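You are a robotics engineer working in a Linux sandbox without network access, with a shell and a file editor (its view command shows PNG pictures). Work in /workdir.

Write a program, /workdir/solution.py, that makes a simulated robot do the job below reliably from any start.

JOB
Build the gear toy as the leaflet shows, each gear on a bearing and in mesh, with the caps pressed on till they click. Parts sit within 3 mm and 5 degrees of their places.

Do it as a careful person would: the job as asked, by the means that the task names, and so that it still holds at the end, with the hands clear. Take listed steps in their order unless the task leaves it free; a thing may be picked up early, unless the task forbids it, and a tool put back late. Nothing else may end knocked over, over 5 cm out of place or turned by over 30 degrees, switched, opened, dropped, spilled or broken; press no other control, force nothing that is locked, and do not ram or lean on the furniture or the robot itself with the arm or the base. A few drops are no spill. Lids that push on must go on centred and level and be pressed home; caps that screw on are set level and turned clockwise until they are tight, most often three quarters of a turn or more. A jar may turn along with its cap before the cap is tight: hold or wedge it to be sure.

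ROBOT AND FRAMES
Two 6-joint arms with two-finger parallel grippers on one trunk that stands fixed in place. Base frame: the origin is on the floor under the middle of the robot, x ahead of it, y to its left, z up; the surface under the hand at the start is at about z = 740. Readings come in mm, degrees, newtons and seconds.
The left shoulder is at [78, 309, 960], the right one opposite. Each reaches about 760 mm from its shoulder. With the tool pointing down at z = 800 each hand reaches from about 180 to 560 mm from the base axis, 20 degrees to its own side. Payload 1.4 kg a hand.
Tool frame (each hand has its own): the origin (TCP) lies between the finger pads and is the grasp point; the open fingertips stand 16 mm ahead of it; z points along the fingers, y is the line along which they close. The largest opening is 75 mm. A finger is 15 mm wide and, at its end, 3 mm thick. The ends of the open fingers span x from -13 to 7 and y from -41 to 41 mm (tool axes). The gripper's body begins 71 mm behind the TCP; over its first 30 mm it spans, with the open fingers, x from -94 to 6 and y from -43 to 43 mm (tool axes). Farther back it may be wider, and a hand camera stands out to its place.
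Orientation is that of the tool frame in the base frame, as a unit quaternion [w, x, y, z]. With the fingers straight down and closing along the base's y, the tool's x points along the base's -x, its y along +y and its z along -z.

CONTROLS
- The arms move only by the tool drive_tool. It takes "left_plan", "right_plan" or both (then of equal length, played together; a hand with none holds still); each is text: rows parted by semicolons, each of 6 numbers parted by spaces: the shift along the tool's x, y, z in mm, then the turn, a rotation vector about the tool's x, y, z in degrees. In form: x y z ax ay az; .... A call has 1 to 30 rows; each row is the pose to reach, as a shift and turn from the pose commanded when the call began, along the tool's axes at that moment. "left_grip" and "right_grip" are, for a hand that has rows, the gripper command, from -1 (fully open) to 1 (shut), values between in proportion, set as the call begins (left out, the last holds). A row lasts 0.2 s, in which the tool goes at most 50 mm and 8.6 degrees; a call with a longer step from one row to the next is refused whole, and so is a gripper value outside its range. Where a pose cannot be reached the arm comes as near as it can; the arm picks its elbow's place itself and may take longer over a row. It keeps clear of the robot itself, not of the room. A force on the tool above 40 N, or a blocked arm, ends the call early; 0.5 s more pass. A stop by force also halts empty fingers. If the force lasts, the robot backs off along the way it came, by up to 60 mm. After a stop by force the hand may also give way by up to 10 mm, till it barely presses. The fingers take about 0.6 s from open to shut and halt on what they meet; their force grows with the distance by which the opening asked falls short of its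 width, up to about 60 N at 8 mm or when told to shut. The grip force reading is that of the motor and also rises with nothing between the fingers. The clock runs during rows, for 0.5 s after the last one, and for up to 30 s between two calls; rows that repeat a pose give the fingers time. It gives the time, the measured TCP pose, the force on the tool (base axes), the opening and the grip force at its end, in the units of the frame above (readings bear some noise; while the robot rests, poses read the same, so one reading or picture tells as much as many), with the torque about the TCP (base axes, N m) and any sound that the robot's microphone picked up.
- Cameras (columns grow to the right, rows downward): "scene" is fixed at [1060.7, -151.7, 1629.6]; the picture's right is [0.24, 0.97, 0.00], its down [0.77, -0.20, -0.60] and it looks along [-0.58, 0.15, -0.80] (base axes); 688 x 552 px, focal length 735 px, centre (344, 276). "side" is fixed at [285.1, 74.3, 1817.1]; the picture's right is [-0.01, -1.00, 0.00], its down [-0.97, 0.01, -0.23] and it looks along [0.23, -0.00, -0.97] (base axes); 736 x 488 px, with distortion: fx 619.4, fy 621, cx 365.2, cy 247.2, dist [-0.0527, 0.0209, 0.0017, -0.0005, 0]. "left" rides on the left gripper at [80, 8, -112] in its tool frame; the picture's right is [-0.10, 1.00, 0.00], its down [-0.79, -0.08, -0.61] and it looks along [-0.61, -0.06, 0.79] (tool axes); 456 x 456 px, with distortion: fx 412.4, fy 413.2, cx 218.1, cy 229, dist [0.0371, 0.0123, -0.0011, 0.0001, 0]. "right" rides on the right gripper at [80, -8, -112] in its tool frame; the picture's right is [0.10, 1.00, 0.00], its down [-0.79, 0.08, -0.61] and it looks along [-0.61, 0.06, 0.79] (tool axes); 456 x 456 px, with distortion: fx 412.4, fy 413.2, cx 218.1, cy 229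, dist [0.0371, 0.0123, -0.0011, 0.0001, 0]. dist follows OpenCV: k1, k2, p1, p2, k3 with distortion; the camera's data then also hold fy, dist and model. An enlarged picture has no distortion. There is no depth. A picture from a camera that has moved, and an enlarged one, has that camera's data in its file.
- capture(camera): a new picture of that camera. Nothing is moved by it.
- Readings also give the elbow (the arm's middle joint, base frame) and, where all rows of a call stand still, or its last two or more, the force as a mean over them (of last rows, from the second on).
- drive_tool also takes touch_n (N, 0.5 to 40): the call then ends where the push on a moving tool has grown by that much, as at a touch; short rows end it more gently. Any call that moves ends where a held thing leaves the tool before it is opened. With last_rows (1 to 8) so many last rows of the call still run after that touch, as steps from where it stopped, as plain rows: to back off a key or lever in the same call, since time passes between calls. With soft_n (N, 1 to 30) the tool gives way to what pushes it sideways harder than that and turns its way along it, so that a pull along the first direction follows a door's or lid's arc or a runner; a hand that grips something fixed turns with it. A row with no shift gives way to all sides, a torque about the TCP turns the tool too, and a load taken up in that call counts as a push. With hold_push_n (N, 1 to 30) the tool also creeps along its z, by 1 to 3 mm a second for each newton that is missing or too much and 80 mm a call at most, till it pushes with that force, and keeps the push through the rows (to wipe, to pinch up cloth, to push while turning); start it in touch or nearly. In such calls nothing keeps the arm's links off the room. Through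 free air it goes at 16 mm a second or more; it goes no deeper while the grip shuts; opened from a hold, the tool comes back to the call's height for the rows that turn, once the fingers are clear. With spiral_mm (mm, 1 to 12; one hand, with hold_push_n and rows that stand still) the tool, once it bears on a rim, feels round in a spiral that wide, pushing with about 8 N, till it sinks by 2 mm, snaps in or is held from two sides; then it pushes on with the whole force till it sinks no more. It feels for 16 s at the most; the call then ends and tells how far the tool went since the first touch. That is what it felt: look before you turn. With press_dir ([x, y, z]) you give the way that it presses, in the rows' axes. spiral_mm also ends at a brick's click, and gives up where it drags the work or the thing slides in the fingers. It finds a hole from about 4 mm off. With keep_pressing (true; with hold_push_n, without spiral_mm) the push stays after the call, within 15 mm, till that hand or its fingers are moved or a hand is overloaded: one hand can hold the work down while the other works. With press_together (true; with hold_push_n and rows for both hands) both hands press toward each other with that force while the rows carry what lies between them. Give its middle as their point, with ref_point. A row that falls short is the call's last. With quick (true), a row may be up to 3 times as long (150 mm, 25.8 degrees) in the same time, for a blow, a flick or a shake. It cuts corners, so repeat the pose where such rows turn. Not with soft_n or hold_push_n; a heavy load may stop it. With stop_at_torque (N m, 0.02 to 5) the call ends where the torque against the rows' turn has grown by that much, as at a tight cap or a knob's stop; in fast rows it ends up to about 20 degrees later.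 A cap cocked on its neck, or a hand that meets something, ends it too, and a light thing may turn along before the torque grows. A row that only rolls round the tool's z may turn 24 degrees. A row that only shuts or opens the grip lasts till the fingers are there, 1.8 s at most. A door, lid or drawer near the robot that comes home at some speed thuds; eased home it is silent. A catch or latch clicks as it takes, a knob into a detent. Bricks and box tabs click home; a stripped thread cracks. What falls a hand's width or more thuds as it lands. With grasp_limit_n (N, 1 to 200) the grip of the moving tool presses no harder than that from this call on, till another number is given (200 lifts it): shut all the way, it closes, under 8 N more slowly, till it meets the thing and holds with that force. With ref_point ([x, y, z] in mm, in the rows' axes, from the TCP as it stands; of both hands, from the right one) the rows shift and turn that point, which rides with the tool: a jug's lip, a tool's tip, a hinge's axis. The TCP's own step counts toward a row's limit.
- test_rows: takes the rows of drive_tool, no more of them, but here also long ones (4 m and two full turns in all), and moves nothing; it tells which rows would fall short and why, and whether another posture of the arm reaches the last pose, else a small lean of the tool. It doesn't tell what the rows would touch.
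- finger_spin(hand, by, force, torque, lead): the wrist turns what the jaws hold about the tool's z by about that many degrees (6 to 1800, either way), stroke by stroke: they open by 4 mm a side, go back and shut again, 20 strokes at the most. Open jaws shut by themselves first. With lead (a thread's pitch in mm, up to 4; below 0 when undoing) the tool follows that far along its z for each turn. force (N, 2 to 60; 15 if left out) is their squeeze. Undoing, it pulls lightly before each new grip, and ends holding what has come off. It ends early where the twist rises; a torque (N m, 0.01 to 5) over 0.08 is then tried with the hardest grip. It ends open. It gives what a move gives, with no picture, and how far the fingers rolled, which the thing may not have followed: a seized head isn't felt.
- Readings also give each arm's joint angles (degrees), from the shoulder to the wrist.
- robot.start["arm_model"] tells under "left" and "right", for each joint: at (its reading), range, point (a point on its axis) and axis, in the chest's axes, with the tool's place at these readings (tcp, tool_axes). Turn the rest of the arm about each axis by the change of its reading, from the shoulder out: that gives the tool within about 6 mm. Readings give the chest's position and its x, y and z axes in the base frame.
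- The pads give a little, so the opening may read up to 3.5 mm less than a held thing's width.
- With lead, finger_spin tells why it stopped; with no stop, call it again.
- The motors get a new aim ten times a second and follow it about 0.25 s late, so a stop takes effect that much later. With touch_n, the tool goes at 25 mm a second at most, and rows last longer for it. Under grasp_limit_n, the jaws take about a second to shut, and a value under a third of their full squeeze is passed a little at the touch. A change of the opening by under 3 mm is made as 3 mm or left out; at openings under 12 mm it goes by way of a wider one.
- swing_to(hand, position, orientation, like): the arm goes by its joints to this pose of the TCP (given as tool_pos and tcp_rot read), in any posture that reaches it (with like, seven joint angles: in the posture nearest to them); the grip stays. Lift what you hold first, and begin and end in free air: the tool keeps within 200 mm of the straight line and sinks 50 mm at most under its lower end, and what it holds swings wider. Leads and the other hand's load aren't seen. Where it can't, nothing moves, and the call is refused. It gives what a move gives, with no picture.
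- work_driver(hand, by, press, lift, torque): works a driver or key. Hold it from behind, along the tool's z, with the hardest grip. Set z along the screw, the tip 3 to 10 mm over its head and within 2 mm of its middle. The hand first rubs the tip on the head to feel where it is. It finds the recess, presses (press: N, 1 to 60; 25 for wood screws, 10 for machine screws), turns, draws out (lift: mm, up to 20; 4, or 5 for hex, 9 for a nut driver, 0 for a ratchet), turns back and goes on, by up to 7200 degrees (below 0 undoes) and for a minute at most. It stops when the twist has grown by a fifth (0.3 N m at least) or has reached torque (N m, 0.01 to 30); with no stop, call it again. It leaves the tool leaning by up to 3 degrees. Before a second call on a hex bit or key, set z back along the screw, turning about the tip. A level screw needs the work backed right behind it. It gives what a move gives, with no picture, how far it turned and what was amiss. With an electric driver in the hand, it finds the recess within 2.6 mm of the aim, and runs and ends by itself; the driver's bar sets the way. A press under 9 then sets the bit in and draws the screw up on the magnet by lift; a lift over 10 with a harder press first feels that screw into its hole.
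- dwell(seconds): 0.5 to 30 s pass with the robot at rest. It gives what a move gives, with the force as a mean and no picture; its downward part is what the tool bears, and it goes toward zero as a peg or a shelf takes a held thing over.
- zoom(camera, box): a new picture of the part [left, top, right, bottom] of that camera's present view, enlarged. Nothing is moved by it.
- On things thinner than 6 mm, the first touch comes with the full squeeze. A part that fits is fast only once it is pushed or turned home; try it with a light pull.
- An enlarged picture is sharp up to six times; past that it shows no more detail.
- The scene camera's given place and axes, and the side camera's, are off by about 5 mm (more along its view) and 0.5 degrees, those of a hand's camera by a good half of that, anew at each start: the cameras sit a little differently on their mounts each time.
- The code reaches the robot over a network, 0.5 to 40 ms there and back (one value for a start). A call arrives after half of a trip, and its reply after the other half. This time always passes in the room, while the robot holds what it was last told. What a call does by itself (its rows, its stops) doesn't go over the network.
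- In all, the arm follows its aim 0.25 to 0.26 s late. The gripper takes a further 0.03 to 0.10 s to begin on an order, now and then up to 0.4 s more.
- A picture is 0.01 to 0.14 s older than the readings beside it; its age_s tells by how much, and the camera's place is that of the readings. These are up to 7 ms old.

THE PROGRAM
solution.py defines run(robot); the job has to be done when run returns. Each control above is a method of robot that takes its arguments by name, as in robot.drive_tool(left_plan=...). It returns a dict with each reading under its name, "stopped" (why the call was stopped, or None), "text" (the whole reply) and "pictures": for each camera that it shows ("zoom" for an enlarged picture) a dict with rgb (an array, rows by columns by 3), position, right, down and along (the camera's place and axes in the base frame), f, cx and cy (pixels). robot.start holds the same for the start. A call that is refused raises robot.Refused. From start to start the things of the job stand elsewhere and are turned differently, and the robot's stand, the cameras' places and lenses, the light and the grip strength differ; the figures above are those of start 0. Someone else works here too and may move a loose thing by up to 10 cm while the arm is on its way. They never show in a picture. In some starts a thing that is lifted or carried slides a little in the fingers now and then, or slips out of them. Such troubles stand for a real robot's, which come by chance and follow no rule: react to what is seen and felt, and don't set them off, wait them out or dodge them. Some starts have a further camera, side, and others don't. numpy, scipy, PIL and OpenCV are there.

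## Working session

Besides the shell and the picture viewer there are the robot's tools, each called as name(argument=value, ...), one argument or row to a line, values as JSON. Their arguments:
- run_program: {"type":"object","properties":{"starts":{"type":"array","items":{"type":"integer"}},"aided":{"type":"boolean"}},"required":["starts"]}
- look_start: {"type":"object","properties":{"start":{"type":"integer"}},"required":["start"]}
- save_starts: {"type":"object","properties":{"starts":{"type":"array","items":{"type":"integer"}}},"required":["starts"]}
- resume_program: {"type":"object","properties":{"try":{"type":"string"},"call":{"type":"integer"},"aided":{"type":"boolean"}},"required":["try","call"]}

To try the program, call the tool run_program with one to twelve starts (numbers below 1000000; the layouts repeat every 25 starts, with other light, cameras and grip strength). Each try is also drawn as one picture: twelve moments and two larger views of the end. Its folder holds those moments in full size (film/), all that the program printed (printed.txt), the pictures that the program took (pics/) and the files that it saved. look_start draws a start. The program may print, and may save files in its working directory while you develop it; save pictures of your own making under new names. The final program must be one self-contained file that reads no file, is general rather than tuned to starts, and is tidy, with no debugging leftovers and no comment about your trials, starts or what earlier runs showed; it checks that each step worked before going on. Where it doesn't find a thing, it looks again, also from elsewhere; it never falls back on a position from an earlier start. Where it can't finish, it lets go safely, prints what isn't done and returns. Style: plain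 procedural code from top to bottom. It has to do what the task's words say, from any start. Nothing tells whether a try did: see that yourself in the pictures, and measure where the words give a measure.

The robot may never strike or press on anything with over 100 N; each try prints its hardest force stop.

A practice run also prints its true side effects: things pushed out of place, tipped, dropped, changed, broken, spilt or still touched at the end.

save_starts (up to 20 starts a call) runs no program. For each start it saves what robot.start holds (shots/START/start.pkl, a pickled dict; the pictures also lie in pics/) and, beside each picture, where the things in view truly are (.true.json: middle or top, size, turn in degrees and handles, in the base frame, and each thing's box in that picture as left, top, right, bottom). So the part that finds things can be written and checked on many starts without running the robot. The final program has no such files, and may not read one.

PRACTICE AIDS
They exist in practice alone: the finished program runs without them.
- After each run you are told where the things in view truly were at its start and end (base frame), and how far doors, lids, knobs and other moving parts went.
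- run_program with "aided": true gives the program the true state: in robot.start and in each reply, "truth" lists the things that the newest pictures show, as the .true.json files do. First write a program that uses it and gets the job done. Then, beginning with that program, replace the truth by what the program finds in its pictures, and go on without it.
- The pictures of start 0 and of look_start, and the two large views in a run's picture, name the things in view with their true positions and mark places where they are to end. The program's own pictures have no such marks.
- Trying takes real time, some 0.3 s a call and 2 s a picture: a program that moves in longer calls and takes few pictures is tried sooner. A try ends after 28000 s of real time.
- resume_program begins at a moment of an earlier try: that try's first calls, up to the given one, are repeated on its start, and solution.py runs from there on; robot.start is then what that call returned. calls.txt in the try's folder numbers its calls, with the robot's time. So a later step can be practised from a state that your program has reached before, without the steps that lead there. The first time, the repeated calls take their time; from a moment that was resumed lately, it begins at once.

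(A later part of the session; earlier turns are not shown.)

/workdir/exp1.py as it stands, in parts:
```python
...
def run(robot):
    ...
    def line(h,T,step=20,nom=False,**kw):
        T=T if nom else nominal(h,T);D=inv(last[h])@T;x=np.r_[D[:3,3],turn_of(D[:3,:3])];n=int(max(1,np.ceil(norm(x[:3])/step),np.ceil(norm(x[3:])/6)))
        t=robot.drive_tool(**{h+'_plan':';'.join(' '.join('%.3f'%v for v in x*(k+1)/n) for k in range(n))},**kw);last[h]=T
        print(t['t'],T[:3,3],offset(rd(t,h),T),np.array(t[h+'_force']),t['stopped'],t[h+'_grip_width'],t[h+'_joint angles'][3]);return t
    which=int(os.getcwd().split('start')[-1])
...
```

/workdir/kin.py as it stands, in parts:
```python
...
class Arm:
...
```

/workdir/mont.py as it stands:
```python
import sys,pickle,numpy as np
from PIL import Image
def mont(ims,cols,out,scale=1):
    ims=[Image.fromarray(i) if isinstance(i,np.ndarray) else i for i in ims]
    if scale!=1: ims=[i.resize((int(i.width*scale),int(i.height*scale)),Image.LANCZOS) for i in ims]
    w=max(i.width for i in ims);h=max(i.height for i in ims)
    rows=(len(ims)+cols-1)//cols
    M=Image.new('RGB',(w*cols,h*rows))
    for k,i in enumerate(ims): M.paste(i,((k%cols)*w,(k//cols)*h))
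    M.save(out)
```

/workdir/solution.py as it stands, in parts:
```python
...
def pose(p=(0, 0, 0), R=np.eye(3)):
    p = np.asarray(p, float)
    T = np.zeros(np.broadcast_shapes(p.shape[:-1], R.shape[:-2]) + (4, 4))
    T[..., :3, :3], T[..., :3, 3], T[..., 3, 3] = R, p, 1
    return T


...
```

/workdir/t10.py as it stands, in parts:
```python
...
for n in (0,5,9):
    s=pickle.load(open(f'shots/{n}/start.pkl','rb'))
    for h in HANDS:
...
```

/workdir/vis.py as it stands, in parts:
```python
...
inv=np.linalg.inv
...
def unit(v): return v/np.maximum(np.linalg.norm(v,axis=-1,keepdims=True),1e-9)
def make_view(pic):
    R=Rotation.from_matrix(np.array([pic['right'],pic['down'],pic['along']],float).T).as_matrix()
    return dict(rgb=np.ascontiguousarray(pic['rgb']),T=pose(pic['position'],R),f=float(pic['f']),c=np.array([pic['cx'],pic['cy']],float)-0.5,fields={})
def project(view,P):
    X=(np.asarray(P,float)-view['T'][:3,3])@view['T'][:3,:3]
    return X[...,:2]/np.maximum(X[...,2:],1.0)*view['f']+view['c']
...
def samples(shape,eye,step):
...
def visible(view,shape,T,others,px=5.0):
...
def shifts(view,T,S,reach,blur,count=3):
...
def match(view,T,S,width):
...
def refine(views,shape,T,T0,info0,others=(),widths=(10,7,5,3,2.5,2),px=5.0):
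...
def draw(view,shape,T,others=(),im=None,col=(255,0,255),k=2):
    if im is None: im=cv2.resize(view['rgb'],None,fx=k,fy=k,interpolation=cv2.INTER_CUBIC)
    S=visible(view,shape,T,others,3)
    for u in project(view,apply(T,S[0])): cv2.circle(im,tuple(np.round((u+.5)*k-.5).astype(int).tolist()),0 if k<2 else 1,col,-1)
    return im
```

run_program(
  starts=[0,25],
)

```text
start 0: the program ran to its end; ended at 17 s after 17 calls; force stops 0; side effects: none; picture: runs/007_start0/film.png
truly, at the start (base frame, mm): gear toy base middle [560.0, -14.0, 798.0], turned 91.0 degrees; skate bearing middle [550.0, -160.0, 760.0], turned -90.0 degrees; double gear middle [569.0, 154.0, 762.0], turned 170.0 degrees; axle spacer middle [638.0, 36.0, 754.0], turned -97.0 degrees; skate bearing middle [538.0, -205.0, 760.0], turned -90.0 degrees; double gear middle [417.0, 180.0, 762.0], turned -9.0 degrees; axle spacer middle [679.0, -16.0, 760.0], turned -139.0 degrees; skate bearing middle [550.0, -250.0, 760.0], turned -90.0 degrees; double gear middle [540.0, 240.0, 762.0], turned -16.0 degrees; axle spacer middle [499.0, -339.0, 765.0], turned -53.0 degrees; skate bearing middle [538.0, -295.0, 760.0], turned -90.0 degrees; double gear middle [673.0, 305.0, 762.0], turned -134.0 degrees; axle spacer middle [682.0, -301.0, 771.0], turned 97.0 degrees; skate bearing middle [550.0, -340.0, 760.0], turned -90.0 degrees; crank gear middle [414.0, 289.0, 768.0], turned -106.0 degrees; axle cap middle [418.0, -144.0, 756.0], turned 6.0 degrees
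truly, at the end (base frame, mm): gear toy base middle [474.0, -16.0, 798.0], turned 78.0 degrees; skate bearing middle [550.0, -160.0, 760.0], turned -90.0 degrees; double gear middle [569.0, 154.0, 762.0], turned 170.0 degrees; axle spacer middle [638.0, 36.0, 754.0], turned -98.0 degrees; skate bearing middle [538.0, -205.0, 760.0], turned -90.0 degrees; double gear middle [417.0, 180.0, 762.0], turned -9.0 degrees; axle spacer middle [679.0, -16.0, 760.0], turned -140.0 degrees; skate bearing middle [550.0, -250.0, 760.0], turned -90.0 degrees; double gear middle [540.0, 240.0, 762.0], turned -16.0 degrees; axle spacer middle [499.0, -339.0, 765.0], turned -53.0 degrees; skate bearing middle [538.0, -295.0, 760.0], turned -90.0 degrees; double gear middle [673.0, 305.0, 762.0], turned -134.0 degrees; axle spacer middle [682.0, -301.0, 771.0], turned 97.0 degrees; skate bearing middle [550.0, -340.0, 760.0], turned -90.0 degrees; crank gear middle [414.0, 289.0, 768.0], turned -106.0 degrees; axle cap middle [418.0, -144.0, 756.0], turned 6.0 degrees
3.5 [567.1 -14.5 860.3] [-0.   0.2  2.3  0.2  0.  -0.2] [3.9 1.9 0.9] None 21.1 48.6
5.9 [567.3 -14.4 815.2] [-1.3 -0.8  0.7  0.1  0.  -0.4] [ 2.9  1.7 -0.5] None 21.1 56.1
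6.8 [567.3 -14.4 815.2] [-1.1 -1.2  0.1  0.2  0.2  0. ] [-4.1 -2.7  0.9] None 7.5 56.1
8.4 [545.5 -14.6 815.2] [12.6  0.9  3.4  0.7 -3.1 -0.9] [ 9.3  1.3 -1.5] None 7.5 66.3
9.9 [523.7 -14.8 815.2] [14.9 -4.6  3.5  0.1 -2.8 -2.5] [ 7.8 -2.6 -1.2] None 7.8 74.1
11.4 [501.8 -15.  815.2] [15.8 -8.8  3.6 -0.7 -2.9 -3.3] [ 6.9 -2.7  1.1] None 7.5 81.7
12.9 [480.  -15.3 815.2] [18.3 -3.5  5.3 -0.7 -4.4 -1.5] [ 7.8  0.8 -2.4] None 7.8 88.7
14.5 [458.2 -15.5 815.3] [14.5 -1.9  4.  -0.2 -3.2 -1.1] [ 6.3  1.4 -1.6] None 7.5 94.6
15.4 [458.2 -15.5 815.3] [ 2.  -1.2 -0.3 -0.2 -0.7 -0. ] [ 1.1  1.6 -1. ] None 20.7 95.3
17.1 [457.8 -15.8 920.4] [ 1.1 -1.3 -3.9 -0.4 -0.3  0.1] [ 0.2 -0.8 -1.4] None 20.7 83.0

start 25: the program ran to its end; ended at 17 s after 19 calls; force stops 0; side effects: none; picture: runs/007_start25/film.png
truly, at the start (base frame, mm): gear toy base middle [560.0, -14.0, 798.0], turned 91.0 degrees; skate bearing middle [550.0, -160.0, 760.0], turned -90.0 degrees; double gear middle [569.0, 154.0, 762.0], turned 170.0 degrees; axle spacer middle [638.0, 36.0, 754.0], turned -97.0 degrees; skate bearing middle [538.0, -205.0, 760.0], turned -90.0 degrees; double gear middle [417.0, 180.0, 762.0], turned -9.0 degrees; axle spacer middle [679.0, -16.0, 760.0], turned -139.0 degrees; skate bearing middle [550.0, -250.0, 760.0], turned -90.0 degrees; double gear middle [540.0, 240.0, 762.0], turned -16.0 degrees; axle spacer middle [499.0, -339.0, 765.0], turned -53.0 degrees; skate bearing middle [538.0, -295.0, 760.0], turned -90.0 degrees; double gear middle [673.0, 305.0, 762.0], turned -134.0 degrees; axle spacer middle [682.0, -301.0, 771.0], turned 97.0 degrees; skate bearing middle [550.0, -340.0, 760.0], turned -90.0 degrees; crank gear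 middle [414.0, 289.0, 768.0], turned -106.0 degrees; axle cap middle [418.0, -144.0, 756.0], turned 6.0 degrees
truly, at the end (base frame, mm): gear toy base middle [560.0, -14.0, 798.0], turned 91.0 degrees; skate bearing middle [550.0, -160.0, 760.0], turned -90.0 degrees; double gear middle [569.0, 154.0, 762.0], turned 170.0 degrees; axle spacer middle [638.0, 36.0, 754.0], turned -97.0 degrees; skate bearing middle [538.0, -205.0, 760.0], turned -90.0 degrees; double gear middle [417.0, 180.0, 762.0], turned -9.0 degrees; axle spacer middle [679.0, -16.0, 760.0], turned -139.0 degrees; skate bearing middle [550.0, -250.0, 760.0], turned -90.0 degrees; double gear middle [540.0, 240.0, 762.0], turned -16.0 degrees; axle spacer middle [499.0, -339.0, 765.0], turned -53.0 degrees; skate bearing middle [538.0, -295.0, 760.0], turned -90.0 degrees; double gear middle [673.0, 305.0, 762.0], turned -134.0 degrees; axle spacer middle [682.0, -301.0, 771.0], turned 97.0 degrees; skate bearing middle [550.0, -340.0, 760.0], turned -90.0 degrees; crank gear middle [414.0, 289.0, 768.0], turned -106.0 degrees; axle cap middle [418.0, -144.0, 756.0], turned 6.0 degrees
640 29.7 4.8 [ 692.1 -199.9  830. ] [ 0.1 -0.6  2.7 -0.4 -0.2 -0.1] [-6.4 -0.9  0.2] None 75.0 53.0
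650 19.8 5.5 [ 702.  -198.3  830. ] [-0.2 -0.5  2.6 -0.4 -0.2 -0.1] [-7.5 -1.   0.6] None 75.0 45.8
660 9.9 6.4 [ 711.9 -196.8  830. ] [ 0.7 -1.7  2.  -0.4 -0.2 -0.1] [-6.  -0.1 -0.1] None 75.0 36.0
665 5.0 7.1 [ 716.8 -196.   830. ] [-0.  -1.1  2.1 -0.4 -0.1 -0.1] [-6.1 -1.5  0.8] None 75.0 29.7
670 0.0 7.9 [ 721.8 -195.2  830. ] [-0.7 -1.2  3.9 -0.4 -0.1 -0.1] [ 0.9 -0.6 -0.1] None 75.0 17.4
673 -2.9 9.1 [ 724.7 -194.7  830. ] [-4.8 -1.9 -4.  -0.4  0.6 -0.1] [ 1.8 -0.5 -1. ] None 75.0 17.2
676 -5.9 9.8 [ 727.7 -194.3  830. ] [-7.7 -2.2 -4.3 -0.3  0.5 -0. ] [ 2.6  0.4 -1.5] None 75.0 17.6
680 -9.9 10.5 [ 731.6 -193.6  830. ] [-10.9  -2.6  -2.7  -0.3   0.3  -0. ] [-1.7  0.6  0.2] None 75.0 17.5
690 -19.8 11.2 [ 741.5 -192.1  830. ] [-20.8  -4.1  -2.6  -0.3   0.3  -0. ] [-0.7 -0.7  0.4] None 75.0 17.5
670 0.0 12.2 [ 721.8 -195.2  830. ] [-15.9  -3.1   5.7  -0.   -1.3   0. ] [-3.7 -0.3 -0.6] None 75.0 45.9
660 9.9 13.1 [ 711.9 -196.8  830. ] [-19.5  -4.1  -3.5  -0.2   0.   -0. ] [ 5.1  1.  -0.3] None 75.0 52.9
640 29.7 14.0 [ 692.1 -199.9  830. ] [-19.3  -4.5  -3.1  -0.2   0.3  -0.1] [ 5.6  0.9 -0.1] None 75.0 64.1
swing 660 [ 0.4  1.4  2.4  0.2 -0.3 -0.3] [9.8, 70.6, 0.0, 36.2, 28.6, 91.8, -1.0]
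swing 666 [ 0.7  1.   3.1  0.2 -0.4 -0.3] [9.8, 74.4, 0.0, 28.6, 32.4, 91.8, -1.0]
swing 670 [ 1.1  0.8  5.2  0.3 -0.5 -0.2] [9.7, 79.2, 0.0, 18.5, 37.4, 91.8, -1.0]
```

```bash
cd /workdir
python3 -c "
from mont import *
mont([Image.open(f'shots/{n}/pics/000_scene.png') for n in range(1,13)],4,'m1.png',0.7)
mont([Image.open(f'shots/{n}/pics/000_{h}.png') for n,h in ((0,'right'),(3,'left'),(7,'right'))],3,'m2.png',1)
"
```

```text
(no output)
```

View /workdir/m1.png

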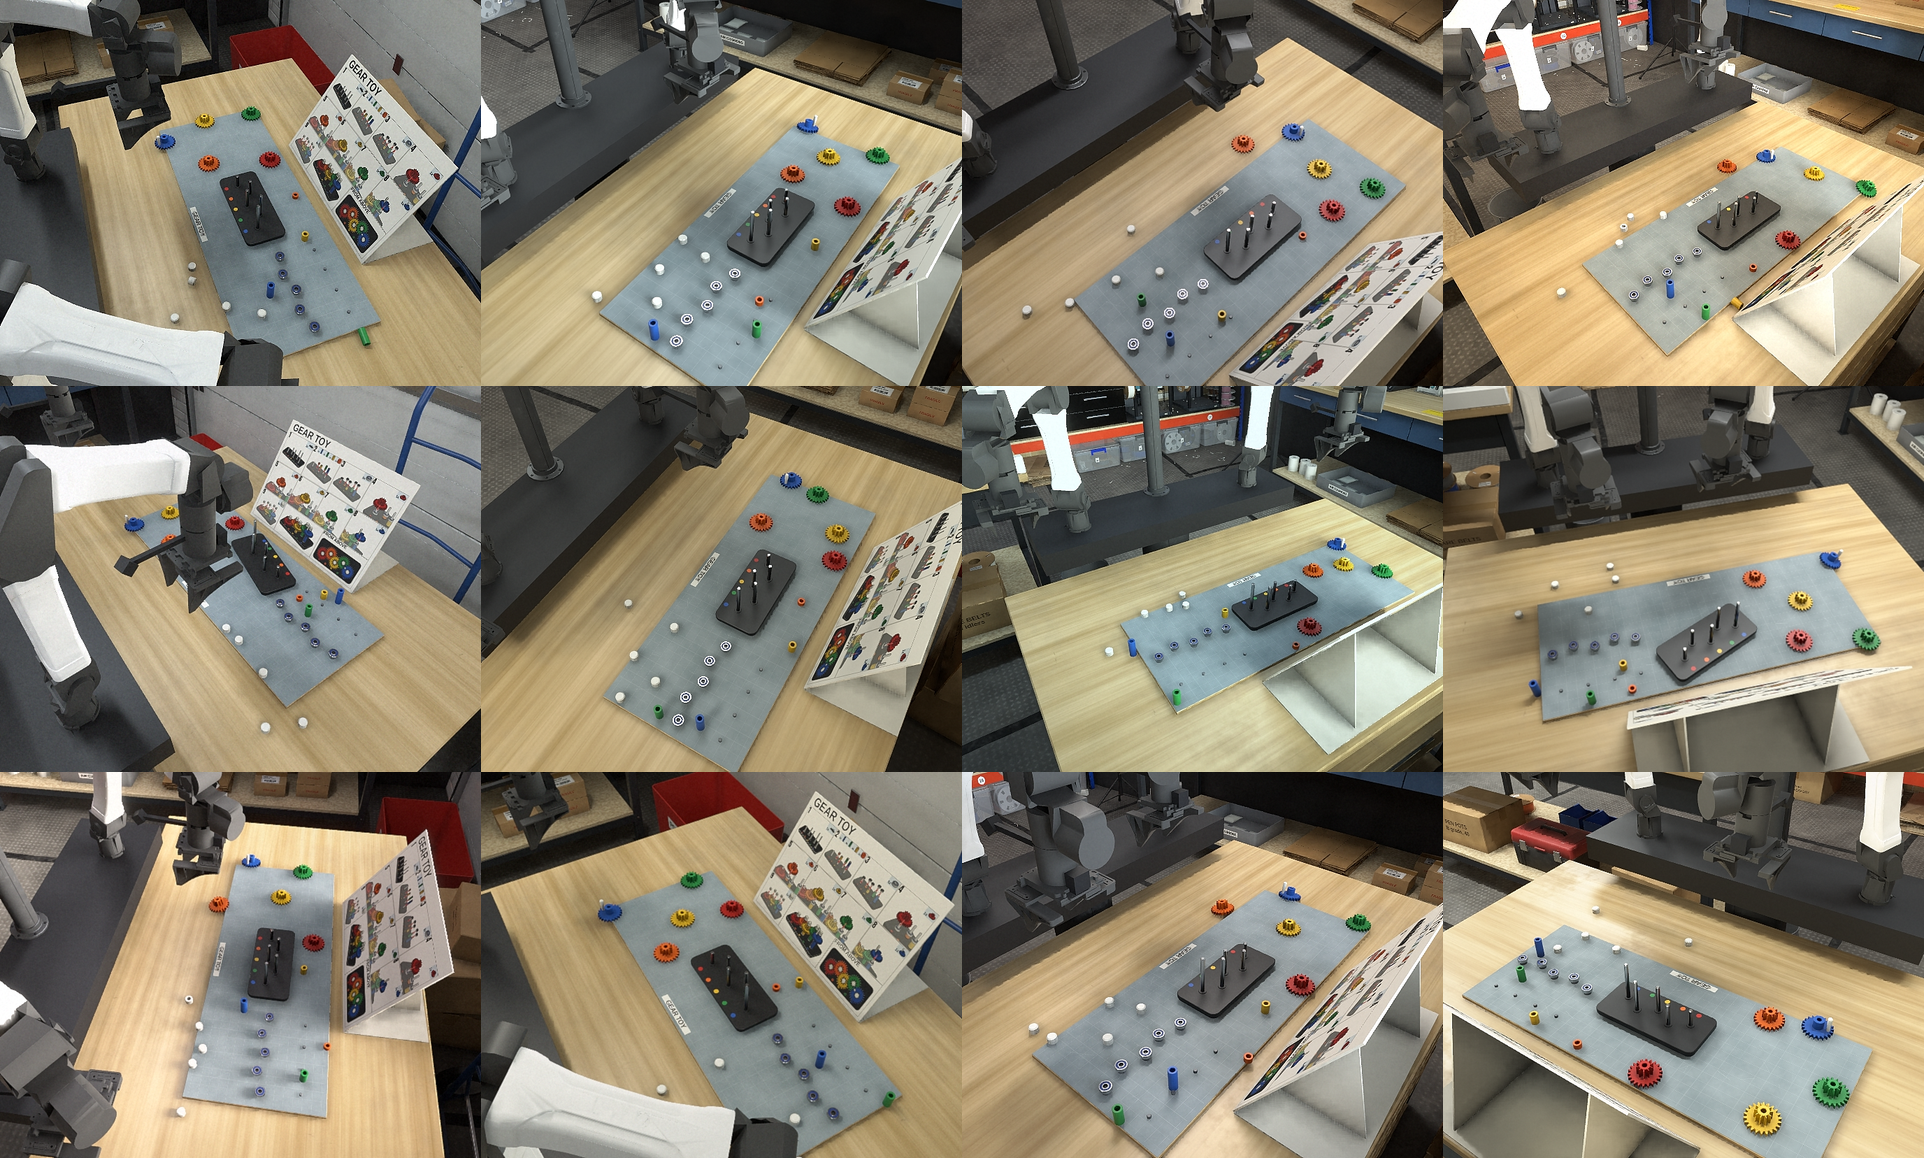

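View /workdir/m2.png

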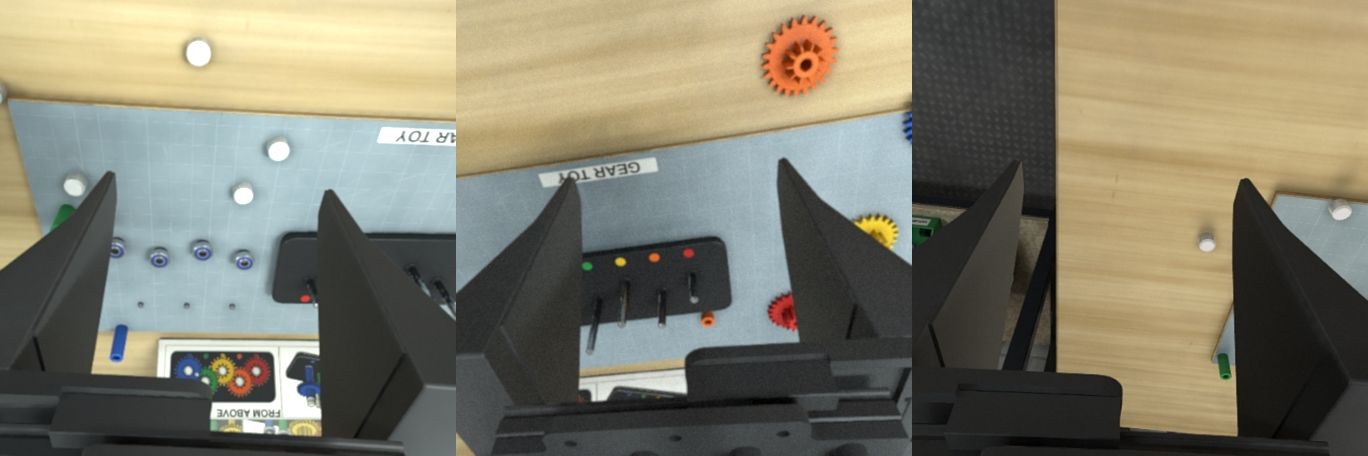

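```bash
cd /workdir && cat > t11.py <<'EOF'
from vis import *
from mont import *
from kin import *
L=[l for l in pickle.load(open('runs/006_start0/log.pkl','rb')) if l['name']=='own']
s=pickle.load(open('shots/0/start.pkl','rb'))
ims=[]
for l in L:
    if l['h']!='right': continue
    a=Arm(s,l['h']);M=inv(pose(a.tcp,a.R0))@make_view(s['pictures'][l['h']])['T']
    v=make_view(l['pic']);v['T']=M;w=l['w']/2
    im=cv2.resize((255*(v['rgb']/255)**.55).astype(np.uint8),None,fx=1.4,fy=1.4,interpolation=cv2.INTER_CUBIC)
    for sg in (-1,1):
        for P in ([(7,w,-52),(7,w,16),(-5.8,w,16),(-46,w,-31),(-66,w,-46),(-95,w,-52)],[(7,w,16),(7,w+3.2,16),(7,w+7.5,-11),(7,w+24.5,-52)]):
            u=(project(v,np.array(P)*[1,sg,1])+.5)*1.4-.5
            for p in u: cv2.circle(im,tuple(p.round().astype(int).tolist()),2,(255,0,0),-1)
    ims.append(im);print(l['w'])
mont(ims,3,'m1.png')
EOF
python3 t11.py
```

```text
75.1
23.1
0.0
```

View /workdir/m1.png

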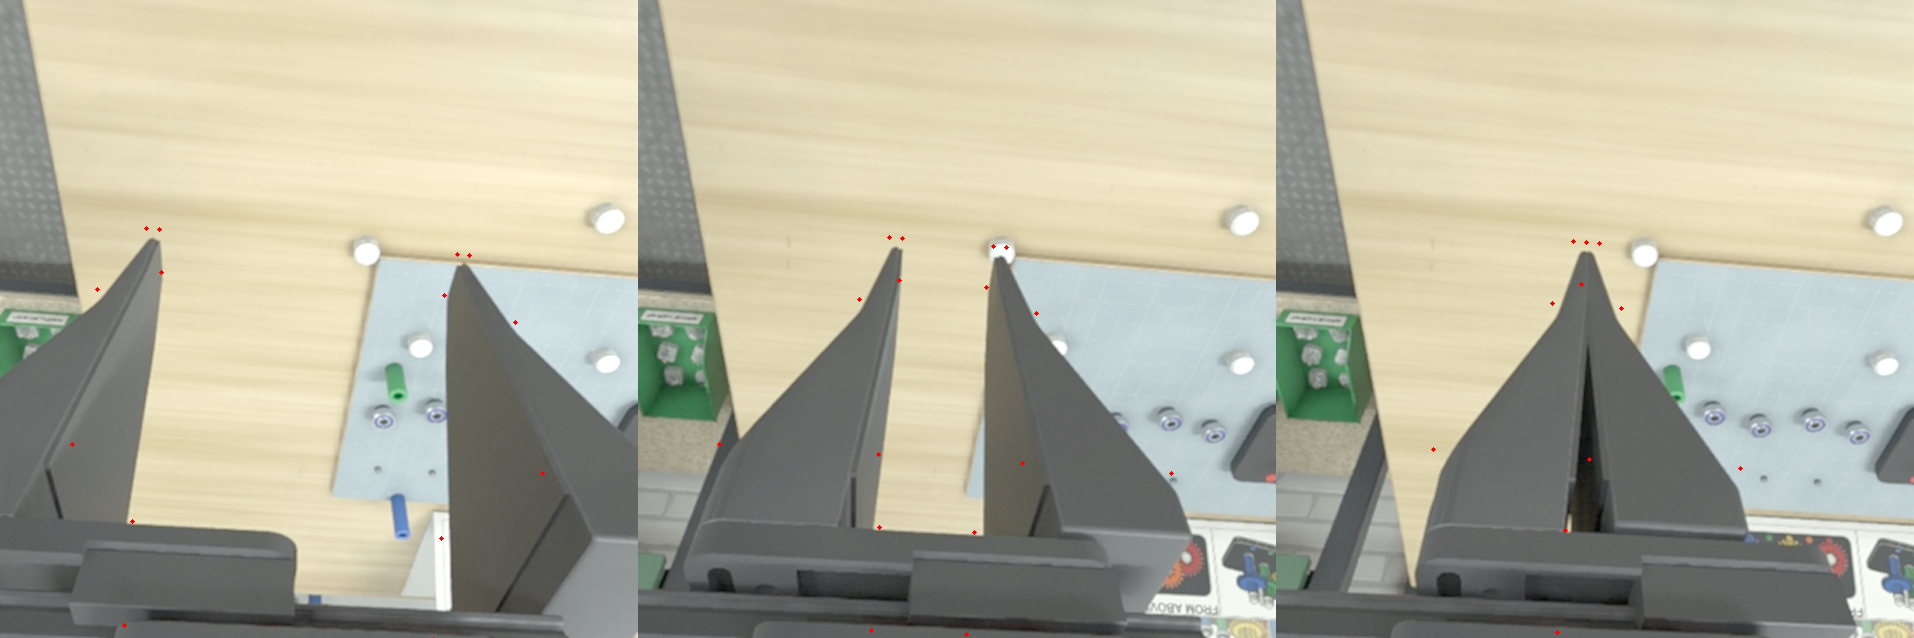

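```bash
cd /workdir && cat > t12.py <<'EOF'
from vis import *
from mont import *
from kin import *
from scipy.optimize import least_squares
np.set_printoptions(precision=2,suppress=True,linewidth=170)
L=[l for l in pickle.load(open('runs/006_start0/log.pkl','rb')) if l['name']=='own' and l['w']>10]
s=pickle.load(open('shots/0/start.pkl','rb'))
G=dict(t0=1.3,t1=6.5,z1=-11,t2=22,xa=-6.,ia=0.,xb=-20,ib=0.,xc=-40,ic=1.)
def fshape(g,w):
    w=w/2;L=[]
    for sg in (-1,1):
        f=lambda x,y,z:(x,sg*(w+y),z)
        L+=[(f(7,g['t0']+.15*(g['t1']-g['t0']),16+.15*(g['z1']-16)),f(7,g['t1'],g['z1']),1),(f(7,g['t1'],g['z1']),f(7,g['t2'],-45),1),(f(7,0,16),f(7,g['t0'],16),4),(f(5,0,16),f(g['xa'],g['ia'],16),1),(f(g['xa'],g['ia'],16),f(g['xb'],g['ib'],0),1),(f(g['xb'],g['ib'],0),f(g['xc'],g['ic'],-25),1)]
    return dict(lines=L)
def mount(s,h):
    a=Arm(s,h);return inv(pose(a.tcp,a.R0))@make_view(s['pictures'][h])['T']
V=[]
for l in L:
    for k in ('pic','pic2'):
        if k=='pic2' and l['w']>30: continue
        v=make_view(l[k]);v['T']=mount(s,l['h']);V.append((v,l['w'],int(l['h']=='left')))
keys=['t0','t1','z1','t2','ia','ib','ic'];Ts=[np.eye(4),np.eye(4)]
I0=np.diag([.01,.01,.01,100,100,100])
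for v,w,h in V:
    if w>30:
        S=visible(v,fshape(G,w),np.eye(4),());sh=shifts(v,np.eye(4),S,20,1.6,1)[0];T=pose(v['T'][:3,:2]@sh*150/v['f'])
        Ts[h]=refine([v],fshape(G,w),T,T,I0,(),(7,5,3,2))[0]
for it,wd in enumerate((7,5,4,3,2.5,2,2,2)):
    rows=[];rhs=[]
    for v,w,h in V:
        T=Ts[h];S=samples(fshape(G,w),np.zeros(3),1e9);S=None
        def pts(g):
            l=fshape(g,w)['lines'];t=np.linspace(.05,.95,12)[:,None]
            return np.concatenate([np.array(p)+t*(np.array(q)-p) for p,q,_ in l]),np.repeat([unit(np.array(q)-p) for p,q,_ in l],12,0)
        P,D=pts(G);e,wt,Jm=match(v,T,(P,D,np.ones(len(P)),None),wd)
        Jg=np.array([((pts({**G,k:G[k]+.01})[0]-P)/.01*Jm[:,:3]).sum(1) for k in keys]).T
        A=np.zeros((len(P),6+len(keys)));A[:,3*h:3*h+3]=Jm[:,:3];A[:,6:]=Jg;wt=np.sqrt(wt/(1+(e/(wd/3))**2))
        rows.append(A*wt[:,None]);rhs.append(e*wt)
    A=np.concatenate(rows);b=np.concatenate(rhs);x=np.linalg.solve(A.T@A+.5*np.eye(A.shape[1]),A.T@b)
    for h in (0,1): Ts[h]=pose(Ts[h][:3,3]+x[3*h:3*h+3])
    for k,d in zip(keys,x[6:]): G[k]+=d
print({k:round(float(v),2) for k,v in G.items()},[T[:3,3] for T in Ts],b.std())
mont([draw(v,fshape(G,w),Ts[h],k=1.4) for v,w,h in V[:3]],3,'m1.png')
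out=[]
for n in range(13):
    s=pickle.load(open(f'shots/{n}/start.pkl','rb'))
    for h in ('right','left'):
        p=s['pictures'][h];K=np.array([[p['f'],0,p['cx']-.5],[0,p['fy'],p['cy']-.5],[0,0,1]]);K2=K.copy();K2[1,1]=p['f']
        v=make_view(dict(p,rgb=cv2.undistort(p['rgb'],K,np.array(p['dist']),None,K2)));v['T']=mount(s,h);sh=fshape(G,s[h+'_grip_width'])
        S=visible(v,sh,np.eye(4),());best=max((refine([v],sh,pose(v['T'][:3,:2]@d*150/v['f']),np.eye(4),I0,(),(10,7,5,3,2,2)) for d in shifts(v,np.eye(4),S,22,2.5,3)),key=lambda r:r[1])
        out.append(best[0][:3,3]);print(n,h,v['T'][:3,3],round(v['f']),v['c'],best[0][:3,3],round(best[1],2),(best[0][:3,3]@v['T'][:3,:3]))
print(np.mean(out,0),np.std(out,0))
EOF
python3 t12.py
```

```text
{'t0': 2.74, 't1': 7.6, 'z1': -11.15, 't2': 21.8, 'xa': -6.0, 'ia': 0.07, 'xb': -20.0, 'ib': 0.25, 'xc': -40.0, 'ic': 1.56} [array([-2.12,  0.35, -1.16]), array([0.03, 1.67, 1.12])] 0.2705540185873843
0 right [  80.87   -8.32 -111.84] 412 [217.6 228.5] [-2.09  0.38 -1.16] 0.82 [0.18 2.38 0.38]
0 left [  80.22    9.16 -110.9 ] 412 [217.6 228.5] [0.   1.7  1.12] 0.95 [ 1.69 -0.82  0.78]
1 right [  79.1    -7.86 -111.81] 412 [217.6 228.5] [-3.57 -1.03  1.37] 0.86 [-1.37  1.9   3.19]
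1 left [  80.22    7.11 -111.01] 412 [217.6 228.5] [ 1.98 -1.89 -1.16] 0.9 [-2.08 -0.71 -2.  ]
2 right [  80.32   -7.19 -111.85] 412 [217.6 228.5] [ 3.11 -2.02 -7.78] 0.88 [-1.72  2.16 -8.16]
2 left [  79.      8.03 -110.64] 412 [217.6 228.5] [ 0.24  2.58 -4.37] 0.96 [ 2.54  2.29 -3.76]
3 right [  80.31   -8.55 -111.87] 412 [217.6 228.5] [-4.39 -1.95  0.22] 0.81 [-2.37  3.17  2.72]
3 left [  81.81    9.1  -109.85] 412 [217.6 228.5] [0.54 1.92 6.53] 0.9 [ 1.86 -4.56  4.73]
4 right [  80.55   -7.93 -112.17] 412 [217.6 228.5] [-0.46  0.26 -4.91] 0.97 [ 0.21  3.38 -3.59]
4 left [  79.55    8.79 -110.89] 412 [217.6 228.5] [-6.25 -0.76  4.07] 0.85 [-0.13  2.49  7.08]
5 right [  79.33   -8.36 -111.9 ] 412 [217.6 228.5] [-2.34  0.39 -1.55] 0.92 [0.16 2.82 0.22]
5 left [  81.3     7.68 -110.62] 412 [217.6 228.5] [-2.31 -3.01  4.87] 0.91 [-2.77 -0.92  5.44]
6 right [  80.62   -7.8  -112.07] 412 [217.6 228.5] [1.09 2.48 0.11] 0.88 [ 2.57 -0.73 -0.43]
6 left [  79.19    8.99 -110.79] 412 [217.6 228.5] [-1.18 -0.85  1.76] 0.88 [-0.73 -0.09  2.16]
7 right [  80.59   -8.45 -111.91] 412 [217.6 228.5] [ 3.94 -0.33 -4.46] 0.86 [ 0.05 -0.4  -5.94]
7 left [  80.74    8.85 -110.89] 412 [217.6 228.5] [-1.22 -0.02 -0.56] 0.97 [0.1  1.31 0.3 ]
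8 right [  81.02   -7.97 -111.68] 412 [217.6 228.5] [1.98 2.39 1.12] 0.88 [ 2.57 -2.06 -0.18]
8 left [  79.89    9.05 -110.67] 412 [217.6 228.5] [-5.77 -1.1   2.47] 0.9 [-0.53  3.12  5.53]
9 right [  79.7    -8.52 -112.13] 412 [217.6 228.5] [-5.13  0.19  1.01] 0.83 [-0.31  3.43  3.94]
9 left [  81.22    7.9  -110.96] 412 [217.6 228.5] [-2.74 -0.81 -0.43] 0.92 [-0.54  2.48  1.38]
10 right [  79.04   -7.92 -111.9 ] 412 [217.6 228.5] [-2.58  0.59  3.95] 0.92 [ 0.34 -0.34  4.72]
10 left [  80.63    6.96 -111.03] 412 [217.6 228.5] [ 0.74 -3.37  1.6 ] 0.96 [-3.42 -1.3   1.02]
11 right [  80.78   -8.59 -112.04] 412 [217.6 228.5] [ 0.15 -1.02 -7.09] 0.86 [-1.    4.15 -5.75]
11 left [  80.78    8.73 -110.92] 412 [217.6 228.5] [-1.59 -0.08 -7.26] 0.92 [ 0.07  5.71 -4.76]
12 right [  79.46   -7.71 -112.24] 412 [217.6 228.5] [-3.28 -0.84 -4.03] 0.9 [-1.17  4.98 -1.26]
12 left [  80.51    6.93 -111.02] 412 [217.6 228.5] [ 0.37 -0.99  2.2 ] 0.91 [-1.02 -1.57  1.58]
[-1.18 -0.28 -0.47] [2.6  1.55 3.74]
```

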